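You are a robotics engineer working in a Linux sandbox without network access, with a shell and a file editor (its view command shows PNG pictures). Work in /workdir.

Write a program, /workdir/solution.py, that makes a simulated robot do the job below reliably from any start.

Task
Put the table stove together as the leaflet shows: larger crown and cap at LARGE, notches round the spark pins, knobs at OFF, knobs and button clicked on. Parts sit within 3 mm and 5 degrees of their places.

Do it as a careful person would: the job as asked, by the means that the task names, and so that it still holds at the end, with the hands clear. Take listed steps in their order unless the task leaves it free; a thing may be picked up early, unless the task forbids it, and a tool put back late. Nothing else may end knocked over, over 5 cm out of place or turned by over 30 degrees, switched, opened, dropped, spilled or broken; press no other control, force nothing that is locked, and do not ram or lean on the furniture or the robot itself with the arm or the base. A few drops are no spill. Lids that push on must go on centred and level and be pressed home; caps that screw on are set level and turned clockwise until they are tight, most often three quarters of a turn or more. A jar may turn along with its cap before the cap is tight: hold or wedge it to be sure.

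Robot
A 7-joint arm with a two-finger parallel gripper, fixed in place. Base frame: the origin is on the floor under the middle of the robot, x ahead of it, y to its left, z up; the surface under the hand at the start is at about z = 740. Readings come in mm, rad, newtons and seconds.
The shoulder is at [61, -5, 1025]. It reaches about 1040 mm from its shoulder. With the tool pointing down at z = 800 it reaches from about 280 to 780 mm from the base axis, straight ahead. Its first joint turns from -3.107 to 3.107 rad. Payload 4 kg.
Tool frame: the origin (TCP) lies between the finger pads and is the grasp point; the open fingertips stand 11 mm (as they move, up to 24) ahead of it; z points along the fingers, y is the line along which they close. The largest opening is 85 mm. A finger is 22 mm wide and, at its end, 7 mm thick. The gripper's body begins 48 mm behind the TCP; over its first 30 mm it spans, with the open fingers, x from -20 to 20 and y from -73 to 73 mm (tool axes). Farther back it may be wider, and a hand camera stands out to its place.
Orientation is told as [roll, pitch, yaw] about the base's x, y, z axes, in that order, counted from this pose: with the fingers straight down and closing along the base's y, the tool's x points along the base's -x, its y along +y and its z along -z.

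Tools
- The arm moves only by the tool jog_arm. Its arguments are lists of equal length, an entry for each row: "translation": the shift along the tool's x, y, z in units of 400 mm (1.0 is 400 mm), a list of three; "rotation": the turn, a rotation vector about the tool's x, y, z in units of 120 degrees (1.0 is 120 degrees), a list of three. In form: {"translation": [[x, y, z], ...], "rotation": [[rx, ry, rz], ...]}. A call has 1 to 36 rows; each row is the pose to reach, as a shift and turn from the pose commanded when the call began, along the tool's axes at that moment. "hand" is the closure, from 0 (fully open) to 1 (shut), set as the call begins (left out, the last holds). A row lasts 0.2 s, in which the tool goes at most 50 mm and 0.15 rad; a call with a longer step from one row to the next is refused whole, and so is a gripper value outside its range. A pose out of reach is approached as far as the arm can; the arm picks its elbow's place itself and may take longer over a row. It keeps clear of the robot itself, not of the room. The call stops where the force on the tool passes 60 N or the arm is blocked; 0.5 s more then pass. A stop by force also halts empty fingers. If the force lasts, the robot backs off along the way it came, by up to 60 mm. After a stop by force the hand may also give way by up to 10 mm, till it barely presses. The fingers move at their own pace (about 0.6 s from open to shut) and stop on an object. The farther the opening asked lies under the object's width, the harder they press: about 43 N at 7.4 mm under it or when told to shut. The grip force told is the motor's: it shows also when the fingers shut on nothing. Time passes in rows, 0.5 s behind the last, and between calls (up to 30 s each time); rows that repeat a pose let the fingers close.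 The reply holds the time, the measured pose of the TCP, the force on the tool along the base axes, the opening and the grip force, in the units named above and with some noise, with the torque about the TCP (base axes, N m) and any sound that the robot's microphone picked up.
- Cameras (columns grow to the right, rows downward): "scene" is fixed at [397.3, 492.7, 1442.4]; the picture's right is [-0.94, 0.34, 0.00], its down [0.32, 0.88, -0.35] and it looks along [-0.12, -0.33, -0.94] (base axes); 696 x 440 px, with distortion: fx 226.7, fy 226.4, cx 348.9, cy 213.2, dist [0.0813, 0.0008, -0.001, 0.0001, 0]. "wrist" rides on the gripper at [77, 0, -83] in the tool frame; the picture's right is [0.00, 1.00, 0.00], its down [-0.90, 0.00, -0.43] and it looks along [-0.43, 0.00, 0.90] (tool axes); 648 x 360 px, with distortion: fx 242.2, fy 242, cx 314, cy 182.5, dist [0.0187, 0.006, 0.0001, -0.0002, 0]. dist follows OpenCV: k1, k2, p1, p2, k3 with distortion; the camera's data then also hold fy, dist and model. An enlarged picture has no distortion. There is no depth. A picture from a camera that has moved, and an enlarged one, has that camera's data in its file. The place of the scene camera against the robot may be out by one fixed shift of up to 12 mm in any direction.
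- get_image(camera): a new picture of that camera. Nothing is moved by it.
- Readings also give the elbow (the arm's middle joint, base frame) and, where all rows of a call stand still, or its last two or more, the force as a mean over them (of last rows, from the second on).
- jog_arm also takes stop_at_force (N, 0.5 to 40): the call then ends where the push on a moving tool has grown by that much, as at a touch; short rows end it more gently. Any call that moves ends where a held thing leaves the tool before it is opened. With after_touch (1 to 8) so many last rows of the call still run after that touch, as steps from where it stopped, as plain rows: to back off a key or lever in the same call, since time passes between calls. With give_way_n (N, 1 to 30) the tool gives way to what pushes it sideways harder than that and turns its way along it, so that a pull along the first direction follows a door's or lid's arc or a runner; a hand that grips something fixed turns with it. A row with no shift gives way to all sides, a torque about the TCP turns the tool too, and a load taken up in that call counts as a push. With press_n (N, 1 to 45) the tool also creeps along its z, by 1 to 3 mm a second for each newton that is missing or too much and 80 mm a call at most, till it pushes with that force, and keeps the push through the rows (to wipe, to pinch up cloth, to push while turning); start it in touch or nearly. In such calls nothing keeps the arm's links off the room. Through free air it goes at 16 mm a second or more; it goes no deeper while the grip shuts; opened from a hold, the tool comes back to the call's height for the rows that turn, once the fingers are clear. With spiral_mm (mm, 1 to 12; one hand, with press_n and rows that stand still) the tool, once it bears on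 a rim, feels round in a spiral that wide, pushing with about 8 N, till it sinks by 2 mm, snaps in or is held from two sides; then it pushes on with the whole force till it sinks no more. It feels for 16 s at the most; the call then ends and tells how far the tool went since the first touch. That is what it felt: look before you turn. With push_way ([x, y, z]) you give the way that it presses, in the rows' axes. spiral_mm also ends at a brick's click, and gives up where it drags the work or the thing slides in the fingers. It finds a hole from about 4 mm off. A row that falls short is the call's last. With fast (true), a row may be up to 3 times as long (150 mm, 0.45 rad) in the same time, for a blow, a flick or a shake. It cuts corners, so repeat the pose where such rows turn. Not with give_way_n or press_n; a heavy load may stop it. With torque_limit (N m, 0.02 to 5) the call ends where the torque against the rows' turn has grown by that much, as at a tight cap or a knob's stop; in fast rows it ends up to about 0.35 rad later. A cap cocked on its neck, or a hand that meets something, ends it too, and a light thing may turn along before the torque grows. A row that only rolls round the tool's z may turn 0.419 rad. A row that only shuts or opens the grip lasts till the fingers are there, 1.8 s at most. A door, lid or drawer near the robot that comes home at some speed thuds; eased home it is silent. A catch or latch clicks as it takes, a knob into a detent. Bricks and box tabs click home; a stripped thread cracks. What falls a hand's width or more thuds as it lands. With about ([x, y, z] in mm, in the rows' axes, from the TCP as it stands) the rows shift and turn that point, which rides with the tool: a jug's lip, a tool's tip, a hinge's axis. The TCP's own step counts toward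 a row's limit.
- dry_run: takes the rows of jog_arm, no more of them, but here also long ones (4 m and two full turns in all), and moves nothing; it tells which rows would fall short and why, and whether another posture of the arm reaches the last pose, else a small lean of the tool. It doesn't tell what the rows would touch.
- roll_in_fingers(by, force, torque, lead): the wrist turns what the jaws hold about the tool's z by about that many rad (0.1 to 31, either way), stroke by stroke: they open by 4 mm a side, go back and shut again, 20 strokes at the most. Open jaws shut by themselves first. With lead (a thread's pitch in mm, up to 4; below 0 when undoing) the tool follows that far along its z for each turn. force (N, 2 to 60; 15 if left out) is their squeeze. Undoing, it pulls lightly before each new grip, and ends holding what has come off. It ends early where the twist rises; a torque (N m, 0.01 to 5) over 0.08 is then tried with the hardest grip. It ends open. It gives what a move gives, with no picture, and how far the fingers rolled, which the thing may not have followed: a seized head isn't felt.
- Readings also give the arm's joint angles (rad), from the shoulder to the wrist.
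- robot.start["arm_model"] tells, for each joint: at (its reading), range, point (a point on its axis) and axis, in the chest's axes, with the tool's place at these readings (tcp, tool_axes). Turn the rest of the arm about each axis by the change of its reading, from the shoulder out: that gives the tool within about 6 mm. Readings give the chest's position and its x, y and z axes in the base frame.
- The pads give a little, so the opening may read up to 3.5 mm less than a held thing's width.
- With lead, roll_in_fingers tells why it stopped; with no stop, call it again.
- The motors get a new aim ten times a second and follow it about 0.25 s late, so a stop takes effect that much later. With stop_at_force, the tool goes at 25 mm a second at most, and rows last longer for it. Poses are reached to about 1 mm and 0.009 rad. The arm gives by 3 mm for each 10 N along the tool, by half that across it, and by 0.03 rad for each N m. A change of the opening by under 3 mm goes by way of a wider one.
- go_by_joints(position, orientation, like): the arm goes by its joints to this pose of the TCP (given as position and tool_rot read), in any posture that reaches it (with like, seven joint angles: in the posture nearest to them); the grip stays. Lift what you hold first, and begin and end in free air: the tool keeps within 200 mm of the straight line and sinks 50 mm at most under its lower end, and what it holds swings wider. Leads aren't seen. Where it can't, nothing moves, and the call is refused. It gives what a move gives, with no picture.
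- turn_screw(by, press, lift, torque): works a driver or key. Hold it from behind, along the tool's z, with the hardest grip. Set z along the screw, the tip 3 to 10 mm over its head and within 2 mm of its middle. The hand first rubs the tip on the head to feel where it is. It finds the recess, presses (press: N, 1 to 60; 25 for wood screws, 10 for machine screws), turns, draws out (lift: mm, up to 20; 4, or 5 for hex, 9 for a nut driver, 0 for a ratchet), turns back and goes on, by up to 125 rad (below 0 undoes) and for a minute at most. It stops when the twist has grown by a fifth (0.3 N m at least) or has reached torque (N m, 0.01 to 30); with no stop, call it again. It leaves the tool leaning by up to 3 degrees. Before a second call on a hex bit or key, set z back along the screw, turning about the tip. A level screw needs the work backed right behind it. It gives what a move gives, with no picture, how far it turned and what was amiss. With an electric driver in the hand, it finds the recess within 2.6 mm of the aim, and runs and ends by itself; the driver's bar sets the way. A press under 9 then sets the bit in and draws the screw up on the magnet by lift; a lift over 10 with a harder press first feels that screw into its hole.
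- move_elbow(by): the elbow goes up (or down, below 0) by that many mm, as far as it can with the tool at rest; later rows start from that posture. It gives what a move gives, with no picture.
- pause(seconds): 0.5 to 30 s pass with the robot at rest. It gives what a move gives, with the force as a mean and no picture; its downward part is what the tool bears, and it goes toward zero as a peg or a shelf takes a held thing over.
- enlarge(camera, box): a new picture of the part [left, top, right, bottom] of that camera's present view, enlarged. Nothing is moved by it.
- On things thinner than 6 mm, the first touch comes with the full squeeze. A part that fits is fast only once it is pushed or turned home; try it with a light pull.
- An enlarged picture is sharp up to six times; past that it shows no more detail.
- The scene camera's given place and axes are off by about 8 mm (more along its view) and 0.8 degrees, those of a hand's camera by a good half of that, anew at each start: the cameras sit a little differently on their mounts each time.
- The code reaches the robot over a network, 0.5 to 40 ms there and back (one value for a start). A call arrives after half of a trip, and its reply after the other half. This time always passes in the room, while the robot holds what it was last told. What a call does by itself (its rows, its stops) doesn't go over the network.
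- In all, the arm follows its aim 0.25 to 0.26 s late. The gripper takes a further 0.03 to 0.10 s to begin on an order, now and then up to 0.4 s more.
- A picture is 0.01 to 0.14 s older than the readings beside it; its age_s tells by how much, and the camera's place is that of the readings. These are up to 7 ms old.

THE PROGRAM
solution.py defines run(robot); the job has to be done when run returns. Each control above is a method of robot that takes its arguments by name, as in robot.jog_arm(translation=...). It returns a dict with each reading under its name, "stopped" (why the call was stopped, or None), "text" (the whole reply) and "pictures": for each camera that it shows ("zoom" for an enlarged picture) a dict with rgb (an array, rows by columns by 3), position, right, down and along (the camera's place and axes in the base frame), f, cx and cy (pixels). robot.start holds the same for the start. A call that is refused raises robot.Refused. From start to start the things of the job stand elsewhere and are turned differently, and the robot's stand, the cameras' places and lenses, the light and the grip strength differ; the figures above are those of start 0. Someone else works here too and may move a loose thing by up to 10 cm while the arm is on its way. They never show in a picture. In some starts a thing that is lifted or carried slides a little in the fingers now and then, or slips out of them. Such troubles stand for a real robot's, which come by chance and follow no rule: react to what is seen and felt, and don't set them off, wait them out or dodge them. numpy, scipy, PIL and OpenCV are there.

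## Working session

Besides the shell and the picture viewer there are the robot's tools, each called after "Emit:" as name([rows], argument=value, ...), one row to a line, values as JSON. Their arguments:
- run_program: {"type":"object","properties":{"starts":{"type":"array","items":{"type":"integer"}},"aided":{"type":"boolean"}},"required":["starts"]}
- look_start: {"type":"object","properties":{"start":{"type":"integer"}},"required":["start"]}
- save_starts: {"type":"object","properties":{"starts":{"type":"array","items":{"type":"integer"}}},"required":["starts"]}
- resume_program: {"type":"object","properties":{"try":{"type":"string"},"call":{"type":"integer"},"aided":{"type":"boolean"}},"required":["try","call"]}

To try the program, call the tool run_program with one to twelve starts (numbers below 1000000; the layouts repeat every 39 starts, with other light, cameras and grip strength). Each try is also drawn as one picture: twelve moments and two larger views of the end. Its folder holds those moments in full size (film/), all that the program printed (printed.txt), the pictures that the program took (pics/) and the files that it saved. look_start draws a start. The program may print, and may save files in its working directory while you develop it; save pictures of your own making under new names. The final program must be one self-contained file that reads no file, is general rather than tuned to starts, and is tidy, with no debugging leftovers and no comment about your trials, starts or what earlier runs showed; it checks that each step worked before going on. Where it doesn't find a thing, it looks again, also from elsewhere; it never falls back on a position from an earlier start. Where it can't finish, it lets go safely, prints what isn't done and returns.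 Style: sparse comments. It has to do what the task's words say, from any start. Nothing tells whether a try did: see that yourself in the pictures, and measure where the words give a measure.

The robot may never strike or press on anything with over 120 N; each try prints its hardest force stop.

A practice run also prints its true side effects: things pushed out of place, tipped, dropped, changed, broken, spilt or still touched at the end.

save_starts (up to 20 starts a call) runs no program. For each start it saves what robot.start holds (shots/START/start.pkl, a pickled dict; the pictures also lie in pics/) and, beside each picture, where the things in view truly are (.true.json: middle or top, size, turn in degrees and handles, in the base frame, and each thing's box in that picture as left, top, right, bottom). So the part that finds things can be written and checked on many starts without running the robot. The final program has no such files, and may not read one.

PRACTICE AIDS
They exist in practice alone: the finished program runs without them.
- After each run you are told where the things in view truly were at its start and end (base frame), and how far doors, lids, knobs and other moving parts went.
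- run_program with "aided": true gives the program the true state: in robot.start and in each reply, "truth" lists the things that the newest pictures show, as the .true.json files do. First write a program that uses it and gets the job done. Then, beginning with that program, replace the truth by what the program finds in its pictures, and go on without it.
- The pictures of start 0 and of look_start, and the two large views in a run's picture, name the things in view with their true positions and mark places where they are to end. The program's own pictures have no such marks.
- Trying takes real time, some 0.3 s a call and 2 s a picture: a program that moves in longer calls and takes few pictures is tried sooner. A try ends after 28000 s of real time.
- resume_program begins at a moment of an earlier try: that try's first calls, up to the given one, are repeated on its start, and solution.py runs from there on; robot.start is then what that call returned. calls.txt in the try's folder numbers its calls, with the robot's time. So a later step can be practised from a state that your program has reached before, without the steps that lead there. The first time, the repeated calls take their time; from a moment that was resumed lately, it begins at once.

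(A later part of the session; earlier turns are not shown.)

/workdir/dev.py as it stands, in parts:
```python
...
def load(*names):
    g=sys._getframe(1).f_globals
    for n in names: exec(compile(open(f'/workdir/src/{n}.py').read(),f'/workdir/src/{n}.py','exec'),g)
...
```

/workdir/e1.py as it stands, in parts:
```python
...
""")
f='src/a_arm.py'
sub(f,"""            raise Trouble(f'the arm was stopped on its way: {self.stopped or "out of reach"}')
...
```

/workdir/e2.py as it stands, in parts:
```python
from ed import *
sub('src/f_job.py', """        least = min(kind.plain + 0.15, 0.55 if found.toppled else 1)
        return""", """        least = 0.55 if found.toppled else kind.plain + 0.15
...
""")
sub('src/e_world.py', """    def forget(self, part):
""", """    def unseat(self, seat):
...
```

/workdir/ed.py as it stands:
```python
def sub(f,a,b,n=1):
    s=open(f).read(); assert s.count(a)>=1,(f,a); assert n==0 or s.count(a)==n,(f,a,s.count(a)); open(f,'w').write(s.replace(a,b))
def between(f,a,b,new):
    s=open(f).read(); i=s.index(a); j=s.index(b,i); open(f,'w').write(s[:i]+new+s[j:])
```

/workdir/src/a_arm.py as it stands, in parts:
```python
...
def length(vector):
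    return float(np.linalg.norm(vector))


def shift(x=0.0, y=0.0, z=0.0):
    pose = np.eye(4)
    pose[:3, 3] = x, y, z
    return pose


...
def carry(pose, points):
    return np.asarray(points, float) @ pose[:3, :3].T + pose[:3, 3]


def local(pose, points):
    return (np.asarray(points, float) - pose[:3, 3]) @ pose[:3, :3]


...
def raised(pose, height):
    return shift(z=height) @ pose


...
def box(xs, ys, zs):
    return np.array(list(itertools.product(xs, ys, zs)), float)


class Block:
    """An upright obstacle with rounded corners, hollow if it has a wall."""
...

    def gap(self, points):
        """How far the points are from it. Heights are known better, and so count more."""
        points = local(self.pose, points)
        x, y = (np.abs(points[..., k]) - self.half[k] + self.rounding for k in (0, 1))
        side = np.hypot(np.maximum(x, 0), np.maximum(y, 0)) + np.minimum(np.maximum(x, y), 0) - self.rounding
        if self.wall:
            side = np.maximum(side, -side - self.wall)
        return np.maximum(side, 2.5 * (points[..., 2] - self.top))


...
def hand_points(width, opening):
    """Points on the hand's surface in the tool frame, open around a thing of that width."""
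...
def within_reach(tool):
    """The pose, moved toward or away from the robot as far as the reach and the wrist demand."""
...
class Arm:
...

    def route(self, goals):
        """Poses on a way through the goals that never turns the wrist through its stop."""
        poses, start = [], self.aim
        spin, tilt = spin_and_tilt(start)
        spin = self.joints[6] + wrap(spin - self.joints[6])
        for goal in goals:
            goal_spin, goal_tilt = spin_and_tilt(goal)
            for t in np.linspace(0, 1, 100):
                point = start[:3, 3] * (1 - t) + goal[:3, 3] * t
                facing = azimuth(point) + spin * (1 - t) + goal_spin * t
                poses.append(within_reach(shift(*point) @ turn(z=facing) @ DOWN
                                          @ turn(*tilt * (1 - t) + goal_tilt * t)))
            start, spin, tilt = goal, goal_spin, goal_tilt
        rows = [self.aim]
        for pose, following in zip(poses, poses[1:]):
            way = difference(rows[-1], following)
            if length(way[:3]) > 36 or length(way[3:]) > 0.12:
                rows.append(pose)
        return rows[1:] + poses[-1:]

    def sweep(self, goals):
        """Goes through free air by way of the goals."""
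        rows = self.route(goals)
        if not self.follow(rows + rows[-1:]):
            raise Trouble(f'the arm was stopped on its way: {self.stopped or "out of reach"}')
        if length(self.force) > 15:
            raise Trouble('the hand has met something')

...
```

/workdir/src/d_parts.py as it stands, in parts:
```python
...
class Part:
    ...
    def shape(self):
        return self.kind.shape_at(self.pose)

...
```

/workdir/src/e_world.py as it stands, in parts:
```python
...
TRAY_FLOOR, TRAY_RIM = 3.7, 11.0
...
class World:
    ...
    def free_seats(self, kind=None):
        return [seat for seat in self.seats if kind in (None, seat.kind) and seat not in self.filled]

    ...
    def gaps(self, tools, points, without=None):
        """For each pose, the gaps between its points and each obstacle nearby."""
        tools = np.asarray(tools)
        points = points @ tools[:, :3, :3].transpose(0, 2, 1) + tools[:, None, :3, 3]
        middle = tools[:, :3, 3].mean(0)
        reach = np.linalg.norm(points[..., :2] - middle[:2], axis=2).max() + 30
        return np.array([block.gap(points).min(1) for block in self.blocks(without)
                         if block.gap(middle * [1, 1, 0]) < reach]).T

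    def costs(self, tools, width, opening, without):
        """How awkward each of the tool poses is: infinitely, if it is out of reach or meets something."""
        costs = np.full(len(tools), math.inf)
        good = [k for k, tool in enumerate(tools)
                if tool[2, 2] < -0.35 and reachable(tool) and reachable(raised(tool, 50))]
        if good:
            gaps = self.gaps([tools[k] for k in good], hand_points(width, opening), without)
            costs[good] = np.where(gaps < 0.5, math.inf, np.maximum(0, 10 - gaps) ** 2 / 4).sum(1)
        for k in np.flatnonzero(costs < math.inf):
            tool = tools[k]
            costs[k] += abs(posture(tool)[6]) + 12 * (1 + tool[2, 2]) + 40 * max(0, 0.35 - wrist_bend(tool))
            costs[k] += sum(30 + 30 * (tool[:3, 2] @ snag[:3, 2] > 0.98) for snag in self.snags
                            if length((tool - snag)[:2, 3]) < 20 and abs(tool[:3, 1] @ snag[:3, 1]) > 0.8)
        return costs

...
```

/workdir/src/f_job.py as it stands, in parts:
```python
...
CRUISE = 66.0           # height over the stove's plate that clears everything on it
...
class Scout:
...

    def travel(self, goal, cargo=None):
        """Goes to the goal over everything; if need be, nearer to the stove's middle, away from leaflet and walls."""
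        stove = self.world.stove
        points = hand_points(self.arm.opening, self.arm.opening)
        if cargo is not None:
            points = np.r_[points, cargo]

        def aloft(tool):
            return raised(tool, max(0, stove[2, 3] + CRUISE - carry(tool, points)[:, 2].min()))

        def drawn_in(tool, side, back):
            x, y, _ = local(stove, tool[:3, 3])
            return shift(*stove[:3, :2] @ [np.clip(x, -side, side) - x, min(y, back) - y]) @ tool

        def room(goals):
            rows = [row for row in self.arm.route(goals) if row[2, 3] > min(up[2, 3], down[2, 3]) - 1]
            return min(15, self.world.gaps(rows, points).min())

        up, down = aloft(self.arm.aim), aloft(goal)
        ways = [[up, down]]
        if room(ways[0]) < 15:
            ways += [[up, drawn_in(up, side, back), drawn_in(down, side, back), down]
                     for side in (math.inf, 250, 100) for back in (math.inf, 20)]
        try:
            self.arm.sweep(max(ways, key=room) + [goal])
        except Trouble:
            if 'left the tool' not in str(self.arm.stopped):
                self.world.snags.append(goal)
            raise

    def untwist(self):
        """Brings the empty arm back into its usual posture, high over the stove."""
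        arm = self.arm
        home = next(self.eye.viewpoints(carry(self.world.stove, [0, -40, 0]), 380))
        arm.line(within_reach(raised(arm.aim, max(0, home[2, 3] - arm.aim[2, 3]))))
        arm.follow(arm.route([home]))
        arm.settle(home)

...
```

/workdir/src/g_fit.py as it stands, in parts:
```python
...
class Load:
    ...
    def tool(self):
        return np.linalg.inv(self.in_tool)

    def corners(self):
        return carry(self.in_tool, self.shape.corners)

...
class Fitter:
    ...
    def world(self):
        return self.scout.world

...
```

```bash
cd /workdir; cat src/g_fit.py
```

```text
# ---------------------------------------------------------------- handling

HOVER = 34.0
SQUEEZE = 13.0          # an opening this far under a part's width gives the hardest grip
ATTEMPTS = 16


class Load:
    """A part in the fingers: its pose in the tool frame, and that pose as the camera saw it."""

    def __init__(self, move, in_tool):
        self.move, self.kind, self.shape, self.width = move, move.part.kind, move.part.shape, move.hold.width
        self.axes = np.linalg.inv(move.hold.tool @ in_tool) @ move.hold.axes
        self.goal = move.target @ np.linalg.inv(move.source) @ move.part.pose
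        self.in_tool, self.seen, self.swell = in_tool, in_tool, None

    @property
    def tool(self):
        return np.linalg.inv(self.in_tool)

    def corners(self):
        return carry(self.in_tool, self.shape.corners)

    def fit(self, view, guess, slack, search):
        fit = Fit(self.shape, view.tool @ guess, [view], slack, search, self.swell, self.axes)
        fit.in_tool = np.linalg.inv(view.tool) @ fit.pose
        return fit

    def refit(self, view, lifted=True):
        """The part's pose after it may have slid down, turned or swung between the pads."""
        sway, swing, spin = self.kind.sway, self.kind.swing, 0.05 * bool(self.kind.period)
        fits = [self.fit(view, self.seen, [3, 0.3, 3, sway, angle, spin], 4) for angle in (0, swing)]
        fits.append(self.fit(view, self.seen, [1, 0.3, 1, 0.01, 0, spin / 2], 1.5))
        if lifted and max(fit.score for fit in fits) < 0.5:
            fits += [self.fit(view, np.linalg.inv(view.tool) @ raised(view.tool @ self.seen, -drop),
                              [4, 0.3, 4, sway, 2 * swing, spin], 7) for drop in (0, 5, 10)]
        return plainest([fit for fit in fits if fit.sight >= 0.6 * fits[2].sight])


class Fitter:
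    """Takes the parts one by one and seats them."""

    def __init__(self, robot):
        self.arm = Arm(robot)
        self.scout = Scout(self.arm)
        self.eye = self.scout.eye
        self.load = None
        self.shaken = set()     # filled seats near which something has gone wrong

    @property
    def world(self):
        return self.scout.world

    def rise(self, height):
        self.arm.line(within_reach(raised(self.arm.aim, height)), pace=15)

    def holding(self):
        return self.load is not None and self.arm.opening > self.load.width - 3

    def check_grip(self):
        if not self.holding():
            raise Trouble(f'the {self.load.kind.name} slipped out of the fingers')

    def clicked(self):
        return [sound for sound in self.arm.sounds if sound in ('snap', 'pop')][-1:] == ['snap']

    def view_load(self, load):
        return self.eye.picture(carry(self.arm.pose, load.corners()), 6)

    def measure(self, part):
        """Measures the part from one more place. Where it seems to rest level, it is taken to."""
        kind, view = part.kind, self.eye.picture(part.corners())
        spin = 0.05 * bool(kind.period)
        free = Fit(part.shape, part.pose, [*part.views, view], [2, 2, 4, 0.05, 0.05, spin], 2.5)
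        fits = [free if part.toppled else Fit(kind.shape, free.pose, [view], [1, 1, 0, 0, 0, spin], 1.5)]
        for rest in {self.world.floor(part.place) + perch for perch in (0, kind.perch)}:
            if abs(free.pose[2, 3] - rest) < 3 and lean(free.pose) < 2.5 / kind.radius:
                level = shift(*free.pose[:2, 3], rest) @ turn(z=heading(free.pose))
                fits.insert(0, Fit(kind.shape, level, [view], [2, 2, 0.2, 0, 0, spin], 2))
        fit = plainest(fits, 0.15)
        if fit.score < kind.plain:
            raise Trouble(f'the {kind.name} has moved')
        part.pose = fit.pose

    def approach(self, move):
        """Goes over the part and returns the move, planned anew if the part lies otherwise than it seemed."""
        part = move.part
        for _ in range(3):
            seemed = part.pose
            self.arm.grip(move.opening)
            self.scout.travel(raised(move.source, 50))
            self.measure(part)
            if extent(difference(seemed, part.pose)) < 4.5:
                move.source = part.pose @ np.linalg.inv(seemed) @ move.source
                return move
            move = self.world.plan(part, move.goals)
            if move is None:
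                break
        raise Trouble(f'the {part.kind.name} does not lie as it seemed')

    def pick(self, move):
        move = self.approach(move)
        arm, part, kind = self.arm, move.part, move.part.kind
        arm.line(raised(move.source, 45), rest=1)
        arm.line(move.source, pace=5, stop_at_force=4)
        if arm.pose[2, 3] > move.source[2, 3] + 2.5:
            self.world.snags.append(move.source)
            raise Trouble(f'something is in the way at the {kind.name}')
        arm.grip(move.hold.width - SQUEEZE)
        load = Load(move, np.linalg.inv(arm.pose) @ part.pose)
        view = self.view_load(load)
        fit = load.fit(view, load.in_tool, [0.5, 2, 0.3, kind.sway, 0.005, 0.05 * bool(kind.period)], 3)
        if abs(arm.opening - load.width) > 2.5 or fit.score < kind.plain - 0.1:
            arm.grip(move.opening)
            raise Trouble(f'the {kind.name} is not between the fingers')
        load.in_tool, load.seen, load.swell = fit.in_tool, fit.in_tool, fit.swell
        load.seen = load.refit(view, lifted=False).in_tool
        self.load = load
        self.world.forget(part)

    def check_load(self):
        """Measures the load anew. It has slid if it is neither as it looked nor as it was taken."""
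        self.check_grip()
        load = self.load
        fit = load.refit(self.view_load(load))
        change = min((difference(before, fit.in_tool) for before in (load.seen, load.in_tool)), key=extent)
        if fit.score > 0.35 and extent(change) > 1:
            load.in_tool, load.seen = load.in_tool @ step(change), fit.in_tool

    def bring(self, goal):
        """Carries the load over the goal and lowers it till it touches."""
        arm, load = self.arm, self.load
        self.rise(30)
        self.check_grip()
        self.scout.travel(raised(goal @ load.tool, HOVER), load.corners())
        self.check_load()
        tool = goal @ load.tool
        arm.line(raised(tool, HOVER - 4), rest=1)
        arm.line(raised(tool, min(0, load.move.hold.short - 2.5)), pace=3, stop_at_force=6)
        self.check_grip()

    def work_home(self, goal):
        """Presses and rubs the load into its seat; returns whether it got there."""
        arm, load = self.arm, self.load

        def proud():
            return (arm.pose @ load.in_tool)[2, 3] - goal[2, 3]

        if proud() > 1.5:
            self.check_load()
        if 1.5 < proud() < 4:
            arm.press(8)
        if 2.2 < proud() < 12 and not isinstance(load.kind, Cap):     # rubbing a cap would turn its crown
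            arm.press(12, rows=4, spiral_mm=3)
        if load.kind.clicks and proud() < 4:
            for force in (14, 22, 32):
                arm.press(force)
                if self.clicked():
                    break
        arm.ease_off()
        return proud() < 3 and (self.clicked() or not load.kind.clicks)

    def let_go(self):
        self.arm.grip(self.load.move.opening)
        self.load = None
        self.rise(45)

    def touch(self, tool, depth):
        """Lowers the shut fingers to the pose and that much farther; returns whether they met something."""
        self.arm.grip(0)
        self.scout.travel(raised(tool, 25))
        return not self.arm.line(raised(tool, -depth), pace=3, stop_at_force=3)

    def looks_seated(self, seat):
        kind, view = seat.kind, self.eye.picture(seat.corners())
        slack = [1.5, 1.5, *((0, 0, 0) if kind.felt else (3, 0.04, 0.04)), 0.1 * bool(kind.period)]
        fits = (Fit(face, seat.pose, [view], slack, 3) for face in kind.faces())
        return any(fit.score > kind.plain and kind.tone(view, fit.pose) >= 0.8 * kind.contrast
                   and length(fit.change[:2]) < 2.8 and fit.change[2] < 2.5 and abs(fit.change[5]) < 0.06
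                   and lean(kind.turned_as_seen(view, fit.pose)) < TOPPLED for fit in fits)

    def feels_seated(self, seat):
        """Whether the part's top is at the right height, for a kind that has to be felt."""
        if not seat.kind.felt:
            return True
        tool = self.world.plan_touch(seat)
        self.touch(tool, 2)
        self.arm.press(4, rows=4)
        proud = self.arm.pose[2, 3] - tool[2, 3]
        self.rise(30)
        return abs(proud) < 1.5

    def is_seated(self, seat):
        return self.looks_seated(seat) and self.feels_seated(seat)

    def put_down(self, goal):
        self.bring(goal)
        self.world.loose.append(Part(self.load.kind, self.arm.pose @ self.load.in_tool))
        self.let_go()

    def set_aside(self):
        """Puts the load down where there is room, or else where it came from."""
        world, load = self.world, self.load
        spots = world.free_spots(Part(load.kind, self.arm.pose @ load.in_tool))
        cost, tool = world.best_tool([raised(spot, 2) for spot in spots], load, load.move.opening)
        self.put_down((tool if cost < math.inf else load.move.source) @ load.in_tool)

    def make_way(self, part, most):
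        """Moves the part to a free spot if that costs less than most; returns whether it did."""
        move = self.world.plan(part, self.world.free_spots(part))
        if move is None or move.cost >= most:
            return False
        self.pick(move)
        self.put_down(self.load.goal)
        return True

    def drag(self, part):
        """Draws the part along under the shut fingers to where it can be gripped."""
        self.world.forget(part)
        found = self.world.plan_drag(part)
        self.world.loose.append(part)
        if found is None:
            raise Trouble(f'the {part.kind.name} cannot be gripped where it lies')
        tool, way = found
        if not self.touch(tool, 0.7 * part.kind.height):
            raise Trouble(f'the {part.kind.name} has moved')
        self.arm.press(5, rows=15, way=way[:3, 3])
        part.pose = way @ part.pose
        self.rise(30)

    def free(self, part):
        """Moves one of the neighbours that may keep the fingers from the part, or else the part."""
        others = [other for other in self.world.loose if other is not part
                  and part.apart(other.pose) < part.kind.radius + other.kind.radius + 25]
        for other in sorted(others, key=lambda other: part.apart(other.pose) - other.kind.radius):
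            other = self.scout.sight(other)
            if other is None or self.make_way(other, math.inf):
                return
        self.drag(part)

    def reopen(self, crown, cap):
        """Has a crown that may have been turned seen to anew, once the cap is off it."""
        if cap.apart(crown.pose) > 1.5 * cap.kind.radius:
            self.shaken.remove(crown)
            self.world.unseat(crown)
        elif not self.make_way(cap, math.inf):
            self.free(cap)

    def fill(self, seat):
        """Seats a part, or does what has to be done before it can be."""
        world, kind = self.world, seat.kind
        part = self.scout.locate(seat)
        if world.crown_under(seat) in self.shaken:
            self.reopen(world.crown_under(seat), part)
            return
        home = world.seat_of(part)
        if home and not kind.clicks and self.feels_seated(home):
            world.forget(part)
            world.filled.append(home)
            return
        move = None if part.toppled else world.plan(part, turned([seat.pose], kind.turns()))
        cost = move.cost if move else math.inf
        if cost > 45 and self.make_way(part, cost - 25):
            return
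        if move is None:
            self.free(part)
            return
        self.pick(move)
        goal = self.load.goal
        for _ in range(3):
            self.arm.sounds.clear()
            self.bring(goal)
            if self.work_home(goal):
                break
        else:
            raise Trouble(f'the {kind.name} does not go home')
        self.let_go()
        if not self.is_seated(seat) or kind.clicks and not self.clicked():
            world.unseat(seat)
            raise Trouble(f'the {kind.name} does not sit right')
        world.filled.append(seat)

    def recover(self, kind):
        """Frees the hand after a trouble, or else looks at what has changed under it."""
        self.shaken.update(seat for seat in self.world.filled if seat.apart(self.arm.pose) < 150)
        if self.holding():
            self.set_aside()
            if not self.world.filled:
                self.scout.get_bearings()       # the bare stove may have been moved
            return
        lost, self.load = self.load, None
        self.rise(20)
        self.scout.search(lost.kind if lost else kind, self.arm.pose[:3, 3])
        if lost and self.world.misses(lost.kind):
            self.scout.search(lost.kind, lost.move.part.place)

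    def fill_next(self):
        """Keeps at it till one more seat is filled."""
        done, troubled = len(self.world.filled), False
        kind = self.world.free_seats()[0].kind
        for _ in range(ATTEMPTS):
            try:
                if troubled:
                    self.recover(kind)
                troubled = False
                self.fill(self.world.free_seats()[0])
            except Trouble as trouble:
                print(f'Trying again: {trouble}.')
                troubled = True
            if len(self.world.filled) > done:
                return
        raise Stuck(f'the {kind.name} could not be seated')

    def assemble(self):
        while self.world.free_seats():
            self.fill_next()

    def inspect(self):
        """Looks once more at the parts that lie on top, and notes the seats that are not right."""
        for seat in list(self.world.filled):
            if not seat.kind.covered:
                self.scout.look_at(seat.place, 200 + seat.kind.radius)
                if not self.is_seated(seat):
                    self.world.unseat(seat)

    def step_back(self):
        self.scout.look_at(self.world.stove[:3, 3], 350)

    def work(self):
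        for stage in (self.scout.get_bearings, self.assemble, self.inspect, self.assemble, self.step_back):
            try:
                stage()
            except Trouble as trouble:
                print(f'Trying again: {trouble}.')
                self.rise(50)
                stage()

    def withdraw(self):
        """Puts down what is held and lifts the hand clear."""
        if self.holding():
            try:
                self.set_aside()
            except (Trouble, self.arm.robot.Refused):
                self.arm.line(raised(self.arm.aim, -200), pace=5, stop_at_force=5)
                self.let_go()
        self.rise(100)


def run(robot):
    fitter = Fitter(robot)
    try:
        fitter.work()
        print('The stove is put together.')
    except Exception as reason:     # whatever it was, the hand has to end empty and clear
        fitter.withdraw()
        left = [seat.kind.name for seat in fitter.world.free_seats()] if fitter.world else ['all parts']
        print(f'Stopped: {reason}. Not in place: {", ".join(left) or "nothing"}.')
```

```bash
cd /workdir; cat src/b_view.py; cat src/x_dev.py src/x_drop.py src/x_topple.py; cat build.sh
```

```text
# ---------------------------------------------------------------- pictures

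# Weights of red, green and blue, and an offset, that make a thing of this colour stand out dark.
GREY, BLACK, RED = (0, 1, 0, 0), (1.4, 0, -0.4, 0), (-1, 1, 0, 140)


def finger_solids(opening):
    """Convex pieces of the two fingers in the tool frame."""
    y, z = opening / 2, fingertip(opening)
    pieces = [np.r_[box((-11, 11), (y, y + 7), (z, z - 38)), box((-8, 8), (y + 14,), (z - 5, z - 38))],
              np.r_[box((-11, 11), (y, y + 14), (z - 36,)), box((-20, 20), (y - 2, y + 32), (z - 42, z - 60))],
              np.r_[box((-20, 20), (y - 2, y + 32), (z - 58,)), box((-20, 20), (0, 73), (-60, -85))]]
    return [piece * [1, side, 1] for piece in pieces for side in (1, -1)]


class View:
    """A picture of the wrist camera, with the camera's pose corrected by its mounting error."""

    def __init__(self, picture, mount, tool, opening):
        self.rgb = np.ascontiguousarray(picture['rgb'])
        self.images = {}
        self.grey = self.image(GREY)
        u, _, v = np.linalg.svd(np.array([picture['right'], picture['down'], picture['along']], float).T)
        self.given = shift(*picture['position'])
        self.given[:3, :3] = u @ v
        self.focal = np.array([picture['f'], picture.get('fy', picture['f'])])
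        self.centre = np.array([picture['cx'], picture['cy']]) - 0.5
        self.distortion = picture.get('dist')
        self.size = np.array(self.grey.shape[::-1])
        self.tool, self.opening = tool, opening
        self.remount(mount)

    def image(self, colour):
        if colour not in self.images:
            mixed = np.maximum(self.rgb @ np.float32(colour[:3]) + colour[3], 0)
            self.images[colour] = cv2.GaussianBlur(mixed, (0, 0), 0.7)
        return self.images[colour]

    def gradient(self, colour, scale):
        """The direction of the brightness gradient over about a millimetre, fading where it is weak."""
        if (colour, scale) not in self.images:
            soft = cv2.GaussianBlur(np.log(self.image(colour) + 25), (0, 0), max(scale, 1))
            field = np.dstack(np.gradient(soft)[::-1]) * max(scale, 1)
            self.images[colour, scale] = field / np.sqrt((field ** 2).sum(2, keepdims=True) + 0.025 ** 2)
        return self.images[colour, scale]

    def remount(self, mount):
        self.camera = self.given @ step(mount)
        self.eye = self.camera[:3, 3]
        self.clear = np.zeros(self.grey.shape, np.uint8)
        self.clear[2:-2, 2:-2] = 1
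        for piece in finger_solids(self.opening):
            self.hide(carry(self.tool, piece + 0.7 * np.sign(piece - piece.mean(0))))

    def hide(self, solid):
        hull = cv2.convexHull(np.clip(self.project(solid), -2e4, 2e4).astype(np.int32))
        cv2.fillConvexPoly(self.clear, hull, 0)

    def project(self, points, camera=None):
        d = local(self.camera if camera is None else camera, points)
        xy = d[..., :2] / np.maximum(d[..., 2:], 1.0)
        if self.distortion is not None:
            k1, k2, p1, p2 = self.distortion[:4]
            x, y = xy[..., 0], xy[..., 1]
            r2 = np.minimum(x * x + y * y, 4.0)
            grow = 1 + k1 * r2 + k2 * r2 * r2 + 2 * p1 * y + 2 * p2 * x
            xy = np.stack([x * grow + p2 * r2, y * grow + p1 * r2], -1)
        return xy * self.focal + self.centre

    def scale(self, point):
        """Pixels for a millimetre at the point."""
        return self.focal[0] / max(local(self.camera, point)[2], 1.0)

    def covers(self, point, other, radius):
        """Whether the other point lies, in the picture, within that radius of the point."""
        return length(self.project(point) - self.project(other)) < radius * self.scale(point)

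    def pick(self, image, pixels):
        flat = np.clip(pixels, -9, 9e3).astype(np.float32).reshape(-1, pixels.shape[-2], 2)
        return cv2.remap(image, flat, None, cv2.INTER_LINEAR).reshape(pixels.shape[:-1] + image.shape[2:])

    def sees(self, pixels):
        return self.pick(self.clear, pixels) > 0

    def brightness(self, points):
        pixels = self.project(points)
        values = self.pick(self.grey, pixels)[self.sees(pixels)]
        return np.median(values) + 10 if len(values) else math.nan


class Plan:
    """A view redrawn as seen from straight above, true to scale at one height."""

    def __init__(self, view, middle, half, grain=1.5, colour=GREY):
        self.view, self.grain = view, grain
        ticks = np.arange(-half, half + grain / 2, grain)
        x, y = np.meshgrid(ticks, ticks)
        self.points = np.stack([x, y, 0 * x], -1) + middle
        pixels = view.project(self.points)
        blur = 0.4 * grain * view.scale(np.asarray(middle))
        self.grey = view.pick(cv2.GaussianBlur(view.image(colour), (0, 0), blur), pixels)
        self.clear = cv2.erode(view.sees(pixels).astype(np.uint8), np.ones((3, 3)))

    def gradient(self):
        """The direction of the brightness gradient as a complex number, fading where it is weak."""
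        soft = cv2.GaussianBlur(np.log(self.grey + 25), (0, 0), 1.0)
        field = (np.gradient(soft, axis=1) + 1j * np.gradient(soft, axis=0)) * self.clear
        return field / np.sqrt(np.abs(field) ** 2 + 0.04 ** 2)

    def match(self, field, points, directions):
        """For each place, how well the field agrees with the directions at the points around it."""
        cells = np.round(points[:, :2] / self.grain).astype(int)
        half = np.abs(cells).max()
        kernel = np.zeros((2 * half + 1, 2 * half + 1), complex)
        np.add.at(kernel, (cells[:, 1] + half, cells[:, 0] + half), directions / len(points))
        return sum(cv2.filter2D(part(field).astype(np.float32), -1, part(kernel).astype(np.float32),
                                borderType=cv2.BORDER_CONSTANT) for part in (np.real, np.imag) if part(kernel).any())

    def poses(self, scores, angles, least, count):
        """The best few places and turns, from a map of scores for each of the angles."""
        score, best = np.max(scores, 0), np.argmax(scores, 0)
        size = 2 * int(12 / self.grain) + 1
        tops = np.argwhere((score >= cv2.dilate(score, np.ones((size, size)))) & (score > least))
        return [shift(*self.points[cell]) @ turn(z=angles[best[cell]])
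                for cell in sorted(map(tuple, tops), key=lambda cell: -score[cell])[:count]]


def outline(solid, flat, most):
    """Points evenly round a solid whose corners show at flat, the directions outward there, and its sides."""
    order = cv2.convexHull(flat.astype(np.float32), returnPoints=False)[:, 0]
    corners, flat = solid[order], flat[order]
    sides = np.roll(flat, -1, 0) - flat
    spans = np.maximum(np.linalg.norm(sides, axis=1), 1e-6)
    outward = sides[:, ::-1] * [1, -1] / spans[:, None]
    count = int(np.clip(spans.sum() / 3, 24, most))
    distances = (np.arange(count) + 0.5) / count * spans.sum()
    along = np.interp(distances, np.r_[0, spans.cumsum()], np.arange(len(spans) + 1))
    i, t = along.astype(int), (along % 1)[:, None]
    return corners[i] * (1 - t) + np.roll(corners, -1, 0)[i] * t, outward[i], (outward, (outward * flat).sum(1))


class Shape:
    """What a thing looks like: convex solids that stand out dark, lines on it and a bore through it.

    A line is points, directions across it and a sign: 1 where it gets lighter along these
    directions, 0 where that depends on the light. The solids' outlines have such a sign too.
    From below, the lines under it show instead. A bore is a radius and a height.
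    """
    SHIFTS = box(np.arange(-15, 16, 1.5), np.arange(-15, 16, 1.5), (0,))

    def __init__(self, solids=(), lines=(), colour=GREY, bore=None, under=(), sign=1):
        self.solids, self.lines, self.under = list(solids), list(lines), list(under)
        self.colour, self.bore, self.sign = colour, bore, sign
        self.corners = np.concatenate(self.solids + [line[0] for line in self.lines])

    def lines_from(self, eye):
        if not self.bore:
            return self.under if self.under and eye[2] < 0 else self.lines
        points, across, sign = ring_line(self.bore[0], 0, -1, 96)
        points[:, 2] = self.bore[1] * (((eye - points) * across).sum(1) > 0)
        return self.lines + [(points, across, sign)]

    def edges(self, view, pose):
        """Points on the edges in sight, their pixels, the directions across them and their signs."""
        found = []
        hulls = []
        for solid in self.solids:
            pixels = view.project(carry(pose, solid))
            points, outward, hull = outline(solid, pixels, 400 / (1 + len(self.solids) // 3))
            found.append([points, outward, np.full(len(points), self.sign)])
            hulls.append(hull)
        for k, entry in enumerate(found if len(found) > 1 else ()):
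            pixels = view.project(carry(pose, entry[0]))
            bare = np.all([(pixels @ outward.T - offset).max(1) > 1.5
                           for j, (outward, offset) in enumerate(hulls) if j != k], 0)
            found[k] = [column[bare] for column in entry]
        for points, across, sign in self.lines_from(local(pose, view.eye)):
            tangent = np.cross([0, 0, 1], across)
            pixels = view.project(carry(pose, np.stack([points, points + 0.1 * tangent, points + 0.1 * across])))
            normal = (pixels[1] - pixels[0])[:, ::-1] * [1, -1]
            normal *= np.sign((normal * (pixels[2] - pixels[0])).sum(1))[:, None]
            normal /= np.maximum(np.linalg.norm(normal, axis=1), 1e-9)[:, None]
            found.append([points, normal, np.full(len(points), sign)])
        points, across, signs = (np.concatenate(column) for column in zip(*found))
        pixels = view.project(carry(pose, points))
        seen = view.sees(pixels + 2 * across) & view.sees(pixels - 2 * across)
        return points[seen], pixels[seen], across[seen], signs[seen], seen.mean()

    def aligned(self, views, pose):
        """A score, and the pose shifted to where the edges best meet those of the views."""
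        score, normal, pull = 0.0, 0.01 * np.eye(3), np.zeros(3)
        for view in views:
            _, pixels, across, signs, _ = self.edges(view, pose)
            if len(signs):
                scale, few = view.scale(pose[:3, 3]), slice(None, None, 1 + len(signs) // 100)
                shifted = pixels[few] + scale * self.SHIFTS[:, None, :2]
                field = view.pick(view.gradient(self.colour, round(scale)), shifted)
                along = (field * across[few]).sum(2)
                scores = np.where(signs[few] == 0, np.abs(along), along * signs[few]).mean(1)
                ray = (pose[:3, 3] - view.eye) / length(pose[:3, 3] - view.eye)
                sideways = np.eye(3) - np.outer(ray, ray)
                score += scores.max()
                normal += sideways
                pull += sideways @ view.camera[:3, :3] @ self.SHIFTS[scores.argmax()]
        return score, shift(*np.linalg.solve(normal, pull)) @ pose


def ring_line(radius, z, sign, count=48, gap=0.0):
    points = circle(radius, z, count)
    points = points[np.abs(np.arctan2(points[:, 1], points[:, 0])) >= gap]
    return points, points * [1, 1, 0] / radius, sign


def straight_line(start, end, across, count):
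    t = (np.arange(count)[:, None] + 0.5) / count
    return np.array(start) * (1 - t) + np.array(end) * t, np.tile(np.array(across, float), (count, 1)), 1


def edge_offsets(view, colour, pixels, across, signs, span):
    """How far the picture's edges lie from the pixels, and how distinct they are (0 to 1)."""
    stride = max(0.5, span / 10)
    offsets = np.arange(-round(span / stride) - 2, round(span / stride) + 3) * stride
    profile = view.pick(view.image(colour), pixels[:, None] + offsets[:, None] * across[:, None])
    slopes = (profile[:, 2:] - profile[:, :-2]) / (2 * stride)
    slopes = np.where(signs[:, None] == 0, np.abs(slopes), slopes * signs[:, None])
    middle = slopes[:, 1:-1]
    crests = np.where((middle >= slopes[:, :-2]) & (middle >= slopes[:, 2:]), middle, 0)
    crests *= np.clip(110 / (profile[:, 2:-2] + 18), 1, 4)      # in the dark, a small step counts for more
    i = (crests * (1 - 0.5 * (offsets[2:-2] / offsets[-2]) ** 2)).argmax(1)
    k = np.arange(len(i))
    before, best, after = slopes[k, i], slopes[k, i + 1], slopes[k, i + 2]
    fine = np.clip(0.5 * (before - after) / np.minimum(before - 2 * best + after, -1e-6), -0.5, 0.5)
    return offsets[i + 2] + fine * stride, np.clip((crests[k, i] - 1.5) / 4, 0, 1)


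class Fit:
    """The pose at which a shape's edges lie on those in the views.

    slack tells how far the pose may be from the guess, as shifts and turns in the axes, a frame on
    the shape. Dark outlines look a little larger or smaller than they are, by swell pixels. Each
    view but the last may be out by some tenths of a millimetre.
    """

    def __init__(self, shape, guess, views, slack, search=4.0, swell=None, axes=np.eye(4)):
        def placed(state):
            return guess @ axes @ step(state) @ np.linalg.inv(axes)

        spreads = np.r_[slack, 0.4 * (swell is None), [0.3, 0.3] * (len(views) - 1), 0, 0]
        weights = np.maximum(spreads, 1e-5) ** -2
        prior = np.zeros(len(spreads))
        prior[6] = swell or 0.0
        state, nudges = prior.copy(), np.diag([0.01] * 3 + [1e-4] * 3)
        self.scores, self.sight = [0.0], 0.0
        for reach in (1.0, 1.0, 0.6, 0.35, 0.2, 0.0, 0.0):
            pose, rows, sights = placed(state), [], []
            for k, view in enumerate(views):
                points, pixels, across, signs, sight = shape.edges(view, pose)
                if len(points) < 8:
                    continue
                scale, drift = view.scale(pose[:3, 3]), slice(7 + 2 * k, 9 + 2 * k)
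                span = max(reach * search * scale, 1.5, 0.5 * scale)
                offsets, distinct = edge_offsets(view, shape.colour, pixels + scale * state[drift], across, signs, span)
                moved = view.project(np.stack([carry(placed(state[:6] + nudge), points) for nudge in nudges]))
                jacobian = np.zeros((len(points), len(state)))
                jacobian[:, :6] = ((moved - pixels) * across).sum(2).T / nudges.diagonal()
                jacobian[:, 6], jacobian[:, drift] = signs, scale * across
                rows.append((jacobian, offsets - state[6] * signs, distinct, span))
                sights.append(sight)
            if not rows:
                break
            change = np.zeros(len(state))
            for narrow in (1.2, 0.8, 0.55, 0.55):
                normal, pull, self.scores = np.diag(weights), weights * (prior - state), []
                for jacobian, offsets, distinct, span in rows:
                    miss = offsets - jacobian @ change
                    trust = distinct * np.clip(1 - (miss / (narrow * span)) ** 2, 0, 1) ** 2
                    trust *= min(1.0, 60 / len(trust)) / (0.25 * span) ** 2
                    normal += jacobian.T @ (jacobian * trust[:, None])
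                    pull += jacobian.T @ (offsets * trust)
                    self.scores.append(np.mean(distinct * (np.abs(miss) < 0.45 * span)))
                change = np.linalg.solve(normal, pull)
            state += change
            self.sight = max(sights)
        self.pose, self.swell, self.change = placed(state), state[6], state[:6]
        self.score = float(np.mean(self.scores))


def plainest(fits, margin=0.08):
    """The first of the fits that is about as good as the best."""
    best = max(fit.score for fit in fits)
    return next(fit for fit in fits if fit.score >= best - margin)


class Eye:
    """The wrist camera."""
    RAY = 0.17      # the line of sight that is used, off the tool's z: clear of the fingers

    def __init__(self, arm):
        self.arm = arm
        self.mount = np.zeros(6)
        picture = arm.robot.get_image(camera='wrist')['pictures']['wrist']
        self.wide = View(picture, self.mount, arm.pose, arm.opening)
        self.in_tool = np.linalg.inv(arm.pose) @ self.wide.given

    def picture(self, points=None, margin=10.0):
        """A new picture, enlarged around the points if there are any."""
        if points is None:
            picture = self.arm.robot.get_image(camera='wrist')['pictures']['wrist']
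        else:
            camera = self.arm.pose @ self.in_tool @ step(self.mount)
            pixels = self.wide.project(points, camera)
            border = margin * self.wide.focal[0] / length(points.mean(0) - camera[:3, 3])
            size = np.clip(np.ptp(pixels, axis=0) + 2 * border, self.wide.size / 6, self.wide.size)
            corner = np.clip((pixels.min(0) + pixels.max(0) - size) / 2, 0, self.wide.size - size)
            frame = [int(value) for value in np.r_[corner, corner + size]]
            picture = self.arm.robot.enlarge(camera='wrist', box=frame)['pictures']['zoom']
        given = View(picture, self.mount, self.arm.pose, self.arm.opening).given
        return View(picture, self.mount, given @ np.linalg.inv(self.in_tool), self.arm.opening)

    def viewpoints(self, target, distance, facing=None, slant=0.0):
        """Tool poses in reach that show the target, as nearly at this slant as can be."""
        facing = azimuth(target) if facing is None else facing
        for extra in sorted(np.arange(-0.8, 0.81, 0.08), key=abs):
            tool = turn(z=facing) @ DOWN @ turn(y=self.RAY + slant + extra)
            ray = np.array([-math.sin(self.RAY), 0, math.cos(self.RAY)])
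            tool[:3, 3] = target - carry(tool, CAMERA + distance * ray)
            if reachable(tool, bend=0.42):
                yield tool

import sys, os, time, pickle
np.set_printoptions(precision=2, suppress=True, linewidth=200)
CALLS = [0]; TRUTH = []; LOG = open('log.txt', 'w'); _print = print; SHOTS = []
def log(*a): _print(*a, file=LOG, flush=True)
def print(*a): _print(*a); log('>>>', *a)
def six(d): return np.r_[d[:3], np.degrees(d[3:6])].round(1)
def log_calls(robot):
    def hook(name, fn):
        def g(**kw):
            CALLS[0] += 1
            r = fn(**kw)
            if 'truth' in r: TRUTH[:] = r['truth']
            if name in ('get_image', 'enlarge'): return r
            a = {k: (len(v) if k == 'translation' else v) for k, v in kw.items() if k not in ('rotation', 'like', 'orientation', 'position', 'push_way')}
            log(' ', CALLS[0], name[:3], a, *[np.array(r[k]) for k in ('position', 'joint angles', 'contact_force', 'opening', 'grip_force', 'heard') if k in r], (r.get('stopped') or '')[:60],
                  *[l[:200] for l in r['text'].split('\n') if 'reach' in l or 'short' in l or 'touch' in l or 'spiral' in l or 'sank' in l])
            return r
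        return g
    for name in ('jog_arm', 'get_image', 'enlarge', 'go_by_joints', 'move_elbow', 'pause', 'dry_run'):
        setattr(robot, name, hook(name, getattr(robot, name)))
def overlay(v, shape, pose, label):
    im = v.rgb[..., ::-1].copy()
    e = v.clear != cv2.erode(v.clear, np.ones((2, 2))); im[e] = (255, 120, 0)
    for u in shape.edges(v, pose)[1]: cv2.circle(im, tuple((u * 16).astype(int).tolist()), 9, (0, 255, 0), -1, cv2.LINE_AA, 4)
    cv2.putText(im, label, (4, 16), 0, 0.55, (0, 255, 255), 1); return im
_Fit = Fit
class Fit(_Fit):
    def __init__(self, shape, guess, views, *a, **k):
        super().__init__(shape, guess, views, *a, **k)
        f = sys._getframe(1); names = []
        while f and len(names) < 7: names.append(f.f_code.co_name); f = f.f_back
        if 'recognise_stray' in names or 'stray_hints' in names or 'hints' in names or 'ring_sightings' in names or 'large_side' in names: return
        kind = next((q for q in KINDS if q.shape is shape or q.toppled is shape), None) or (next((g.f_locals['kind'] for g in (sys._getframe(j) for j in (1, 2, 3)) if g.f_code.co_name == 'looks_seated'), None) if 'looks_seated' in names else None)
        if kind is None or names[0] == 'recognise': return
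        report(self, kind, views, '<'.join([n for n in names if n[0] != '<' and n not in ('fit', 'refit', 'refine')][:2]))
def report(self, kind, views, who):
        shape = kind.shape_at(self.pose)
        t = min((t for t in TRUTH if 'size' in t and t['name'].split()[-1] == kind.name.split()[-1]), key=lambda t: length(self.pose[:3, 3] - t['centre']), default=None)
        tr = '' if t is None else f"TRUE d={np.r_[(carry(self.pose,[0,0,kind.height/2]) - t['centre'])].round(1)} yaw {math.degrees(wrap(heading(self.pose) - math.radians(t['yaw'] + 90 * (kind is KNOB)), kind.period or 1e-6)):.0f} tilt {t['tilt']}"
        log(CALLS[0], who, kind.name, f'score {self.score:.2f} sight {self.sight:.2f} swell {self.swell:.1f}', six(self.change), self.pose[:3, 3].round(1), f'lean {math.degrees(lean(self.pose)):.1f}', tr)
        cv2.imwrite(f'f{CALLS[0]:04d}_{who.split("<")[0]}.jpg', overlay(views[-1], shape, self.pose, f'{CALLS[0]} {who} {self.score:.2f}'))
def after(cls, name, fn):
    old = getattr(cls, name)
    def g(self, *a, **k):
        before = getattr(getattr(self, 'load', None), 'in_tool', None)
        r = old(self, *a, **k); fn(self, r, before, *a); return r
    setattr(cls, name, g)
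after(Kind, 'recognise_stray', lambda s, r, b, views, guess: report(r, s, views, 'stray%d' % len(views)))
after(Fitter, 'check_load', lambda s, r, b: log('slide', s.load.kind.name, six(difference(b, s.load.in_tool)), s.arm.opening))
after(Fitter, 'bring', lambda s, r, b, goal: log('down', s.load.kind.name, six(difference(goal, s.arm.pose @ s.load.in_tool)), bool(s.arm.stopped), s.arm.force))
after(Fitter, 'work_home', lambda s, r, b, goal: log('home', s.load.kind.name, r, six(difference(goal, s.arm.pose @ s.load.in_tool)), s.arm.sounds))
after(Fitter, 'is_seated', lambda s, r, b, seat: log('seated' if r else '>>> UNSEATED', seat.kind.name))
after(World, 'plan_touch', lambda s, r, b, part: log('touch at', r[:3, 3], r[:3, 2]))
after(Fitter, 'feels_seated', lambda s, r, b, seat: seat.kind.felt and log('felt' if r else '>>> FELT WRONG', seat.kind.name))
after(Fitter, 'reopen', lambda s, r, b, crown, cap: log('>>> reopen', crown.kind.name, crown not in s.shaken))
after(Scout, 'untwist', lambda s, r, b: log('>>> untwist', CALLS[0]))
after(Fitter, 'drag', lambda s, r, b, part: log('>>> dragged', part.kind.name, part.place))
after(Fitter, 'put_down', lambda s, r, b, goal: log('>>> put down leaning', round(math.degrees(lean(s.world.loose[-1].pose))), 'call', CALLS[0]))
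after(Fitter, 'set_aside', lambda s, r, b: log('>>> aside'))
after(Scout, 'search', lambda s, r, b, kind, *a: log('>>> search', kind.name, 'stray' if r else 'misses' if s.world.misses(kind) else 'level'))
after(World, 'seat_of', lambda s, r, b, part: r and log('>>> in its seat', part.kind.name))
_run = run
def run(robot):
    log_calls(robot)
    _run(robot)
    log('cpu', time.process_time(), 'calls', CALLS[0])


import random
DROPS = []
def truth_of(kind, place):
    ts = [t for t in TRUTH if 'size' in t and t['name'].split()[-1] == kind.name.split()[-1] and (kind.name.split()[0] not in ('large', 'small') or t['name'].split()[0] == kind.name.split()[0])]
    return min(ts, key=lambda t: length(place[:2] - t['centre'][:2]), default=None)
class Dropper(Fitter):
    drops = 0
    def bring(self, goal):
        if self.drops <= 0: return super().bring(goal)
        self.drops -= 1
        arm, load = self.arm, self.load
        self.rise(30)
        def sweep(goals):
            rows = arm.route(goals); n = min(len(rows), int(len(rows) * random.uniform(0.0, 1.08)) + 1)
            if not arm.follow(rows[:n]): raise Trouble('real slip')
            self.at = arm.pose @ load.in_tool
            arm.follow(rows[n:n + 3] + [rows[min(n + 2, len(rows) - 1)]] * 4, hand=max(0, 1 - (load.width + 25) / 85))
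            self.rise(25); arm.grip(0)
            raise Trouble('DROP')
        arm.sweep = sweep
        try: self.scout.travel(raised(goal @ load.tool, HOVER), load.corners())
        finally: del arm.sweep
    def recover(self, kind):
        super().recover(kind)
        if getattr(self, 'at', None) is not None:
            t, world = truth_of(kind, self.at[:3, 3]), self.world
            if t: log('>>> DROP', kind.name, 'from', local(world.stove, self.at[:3, 3]).round(), 'to', local(world.stove, t['centre']).round(), 'tilt', t['tilt'], 'call', CALLS[0])
            self.at = None
    def fill_next(self):
        seat = self.world.free_seats()[0]
        if not self.world.filled: random.seed(int(abs(self.arm.joints.sum()) * 1e4) + 1)
        self.drops = random.random() < CHANCE.get(seat.kind.name.split()[-1], 0)
        super().fill_next()
CHANCE = dict(pan=.3, crown=.3, cap=.35, support=.35, bezel=.4, knob=.3, button=.5)
Fitter = Dropper


import random
def truth_of(kind, place):
    ts = [t for t in TRUTH if 'size' in t and t['name'].split()[-1] == kind.name.split()[-1] and (kind.name.split()[0] not in ('large', 'small') or t['name'].split()[0] == kind.name.split()[0])]
    return min(ts, key=lambda t: length(place[:2] - t['centre'][:2]), default=None)
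class Toppler(Fitter):
    def topple(self, seat):
        world, kind = self.world, seat.kind
        part = self.scout.locate(seat)
        width, waist = kind.righting[0].width, kind.righting[0].axes[2, 3]
        saved, drop = kind.holds, random.uniform(3, 25)
        holds = []
        for facing in (ALL_ROUND[::2] if kind.period else [0]):
            for tilt, slant in ((-0.65, 1.15), (-0.5, 1.15), (-0.3, 1.15)):
                for on_pad in ((0, 3), (7, 3)):
                    h = Hold(width, (0, 0, max(waist, 10 if on_pad[0] == 0 else 0)), facing, tilt, cost=100 * (tilt + 0.65), on_pad=on_pad)
                    h.release = Hold(width, (0, 0, max(kind.radius, 26) + drop), 0, slant, on_pad=on_pad); holds.append(h)
        kind.holds = holds
        try:
            for _ in range(8):
                side = random.choice((-1, 1)); u = random.uniform
                where = random.choices(('tray', 'gap', 'stove', 'back'), WEIGHTS)[0]
                x, y = dict(tray=(side * u(270, 500), u(-130, 130)), gap=(side * u(235, 255), u(-100, 100)), stove=(u(-170, 170), u(-70, 70)), back=(u(-200, 200), u(155, 190)))[where]
                place = carry(world.table, [x, y, 0]); place[2] = world.floor(place)
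                place[2] = max([place[2]] + [b.pose[2, 3] + b.top for b in world.blocks(part) if b.gap(place * [1, 1, 0]) < kind.radius * (where != 'gap')])
                if place[2] > world.floor(place) + 30: continue
                move = world.plan(part, turned([shift(*place)]))
                if move: break
            else: return
            self.pick(move)
        finally: kind.holds = saved
        self.bring(self.load.goal)
        self.let_go()
        self.scout.search(kind, place)
        t = truth_of(kind, place)
        if t: log('>>> TOPPLE', kind.name, where, (round(x), round(y)), 'to', local(world.stove, t['centre']).round(), 'tilt', t['tilt'], 'call', CALLS[0])
    def fill_next(self):
        seat = self.world.free_seats()[0]
        if not self.world.filled: random.seed(int(abs(self.arm.joints.sum()) * 1e4) + 1)
        if seat.kind.toppled:
            try: self.topple(seat)
            except Trouble as t: log('>>> topple failed', t); self.recover(seat.kind)
        try: super().fill_next()
        except Stuck as s:
            log('>>> GIVEN UP', s)
            if self.holding(): self.withdraw()
            if seat in self.world.free_seats(): self.world.seats.remove(seat)
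            if 'crown' in seat.kind.name: self.world.seats = [q for q in self.world.seats if q.kind is not CAPS[seat.kind.name.split()[0]]]
        else: log('>>> filled', seat.kind.name, CALLS[0])
WEIGHTS = (5, 2, 2, 1)
Fitter = Toppler
#!/bin/bash
cd /workdir; cat src/[a-h]_*.py ${@} > solution.py; python3 -c "import ast;ast.parse(open('solution.py').read())"; wc -l solution.py
```

```bash
cd /workdir; cat ed.py; cat > t61.py <<'EOF'
from ed import *
sub('src/a_arm.py', '''    def gap(self, points):
        """How far the points are from it. Heights are known better, and so count more."""
        points = local(self.pose, points)
''', '''    def offsets(self, points):
        """How far the points are beside it, and how high over it."""
        points = local(self.pose, points)
''')
sub('src/a_arm.py', '''        return np.maximum(side, 2.5 * (points[..., 2] - self.top))
''', '''        return side, points[..., 2] - self.top

    def gap(self, points):
        """How far the points are from it. Heights are known better, and so count more."""
        side, height = self.offsets(points)
        return np.maximum(side, 2.5 * height)
''')
sub('src/a_arm.py', '''    def route(self, goals):
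''', '''    def route(self, goals, pace=36.0):
''')
sub('src/a_arm.py', '''            for t in np.linspace(0, 1, 100):
''', '''            span = length((goal - start)[:3, 3]) + 300 * (abs(goal_spin - spin) + length(goal_tilt - tilt))
            for t in np.linspace(0, 1, 2 + int(span / 4)):
''')
sub('src/a_arm.py', '''            if length(way[:3]) > 36 or length(way[3:]) > 0.12:
''', '''            if max(length(way[:3]), 300 * length(way[3:])) > pace:
''')
sub('src/a_arm.py', '''def local(pose, points):
''', '''def carry_each(poses, points):
    poses = np.asarray(poses)
    return points @ poses[:, :3, :3].transpose(0, 2, 1) + poses[:, None, :3, 3]


def local(pose, points):
''')
sub('src/e_world.py', '''        tools = np.asarray(tools)
        points = points @ tools[:, :3, :3].transpose(0, 2, 1) + tools[:, None, :3, 3]
        middle = tools[:, :3, 3].mean(0)
''', '''        points, middle = carry_each(tools, points), np.mean(tools, 0)[:3, 3]
''')
sub('src/e_world.py', '''    def costs(self, tools, width, opening, without):
''', '''    def lifts(self, tools, points):
        """How far each pose has to rise for its points to clear what is near, and loose parts wherever they are."""
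        tallest = max((seat.kind.perch + seat.kind.height for seat in self.free_seats()), default=0)
        blocks = self.blocks() + [Block(self.table, 2000, TRAY_FLOOR + tallest, 0)]
        points = carry_each(tools, points)
        return 15 - np.min([np.where(side < 25, height, math.inf).min(1)
                            for side, height in (block.offsets(points) for block in blocks)], 0)

    def costs(self, tools, width, opening, without):
''')
between('src/f_job.py', '    def travel(self, goal, cargo=None):', '    def untwist(self):', '''    def high_way(self, goal, points):
        """Poses over everything; if need be, nearer to the stove's middle, away from leaflet and walls."""
        stove = self.world.stove

        def aloft(tool):
            return raised(tool, max(0, stove[2, 3] + CRUISE - carry(tool, points)[:, 2].min()))

        def drawn_in(tool, side, back):
            x, y, _ = local(stove, tool[:3, 3])
            return shift(*stove[:3, :2] @ [np.clip(x, -side, side) - x, min(y, back) - y]) @ tool

        def room(goals):
            rows = [row for row in self.arm.route(goals) if row[2, 3] > min(up[2, 3], down[2, 3]) - 1]
            return min(15, self.world.gaps(rows, points).min())

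        up, down = aloft(self.arm.aim), aloft(goal)
        ways = [[up, down]]
        if room(ways[0]) < 15:
            ways += [[up, drawn_in(up, side, back), drawn_in(down, side, back), down]
                     for side in (math.inf, 250, 100) for back in (math.inf, 20)]
        return max(ways, key=room)

    def low_way(self, goal, points):
        """Poses just over what is passed, from which a load cannot fall far; None where something tall is near."""
        tools = np.array([self.arm.aim] + self.arm.route([goal], pace=10))
        lifts = self.world.lifts(tools, points)
        lifts[[0, -1]] = np.maximum(lifts[[0, -1]], 0)
        along = np.r_[0, np.linalg.norm(np.diff(tools[:, :2, 3], axis=0), axis=1).cumsum()]
        heights = (tools[:, 2, 3] + lifts - np.abs(along - along[:, None])).max(1)      # ramps of 45 degrees
        way = [within_reach(raised(tool, height - tool[2, 3])) for tool, height in zip(tools, heights)]
        bottoms = carry_each(way, points)[..., 2].min(1)
        clear = self.world.gaps(way, points).min() > 15
        return way if clear and bottoms.max() < self.world.stove[2, 3] + CRUISE + 15 else None

    def travel(self, goal, cargo=None):
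        points, way = hand_points(self.arm.opening, self.arm.opening), None
        if cargo is not None:
            points = np.r_[points, cargo]
            way = self.low_way(goal, points)
        try:
            for leg in (way[:1], way, [goal]) if way else (self.high_way(goal, points) + [goal],):
                self.arm.sweep(leg)
        except Trouble:
            if 'left the tool' not in str(self.arm.stopped):
                self.world.snags.append(goal)
            raise

''')
sub('src/g_fit.py', '''    def fit(self, view, guess, slack, search):
''', '''    def bulk(self):
        """Points all over a box around the load."""
        half = np.abs(self.shape.corners[:, :2]).max()
        ticks = np.linspace(-half, half, 2 + int(half / 12))
        return carry(self.in_tool, box(ticks, ticks, (0, self.kind.height)))

    def fit(self, view, guess, slack, search):
''')
sub('src/g_fit.py', '''HOVER), load.corners())''', '''HOVER), load.bulk())''')
EOF
python3 t61.py; grep -n "def between" -A8 ed.py; grep -n "def untwist" -B3 -A3 src/f_job.py
```

```text
def sub(f,a,b,n=1):
    s=open(f).read(); assert s.count(a)>=1,(f,a); assert n==0 or s.count(a)==n,(f,a,s.count(a)); open(f,'w').write(s.replace(a,b))
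def between(f,a,b,new):
    s=open(f).read(); i=s.index(a); j=s.index(b,i); open(f,'w').write(s[:i]+new+s[j:])
3:def between(f,a,b,new):
4-    s=open(f).read(); i=s.index(a); j=s.index(b,i); open(f,'w').write(s[:i]+new+s[j:])
100-                self.world.snags.append(goal)
101-            raise
102-
103:    def untwist(self):
104-        """Brings the empty arm back into its usual posture, high over the stove."""
105-        arm = self.arm
106-        home = next(self.eye.viewpoints(carry(self.world.stove, [0, -40, 0]), 380))
```

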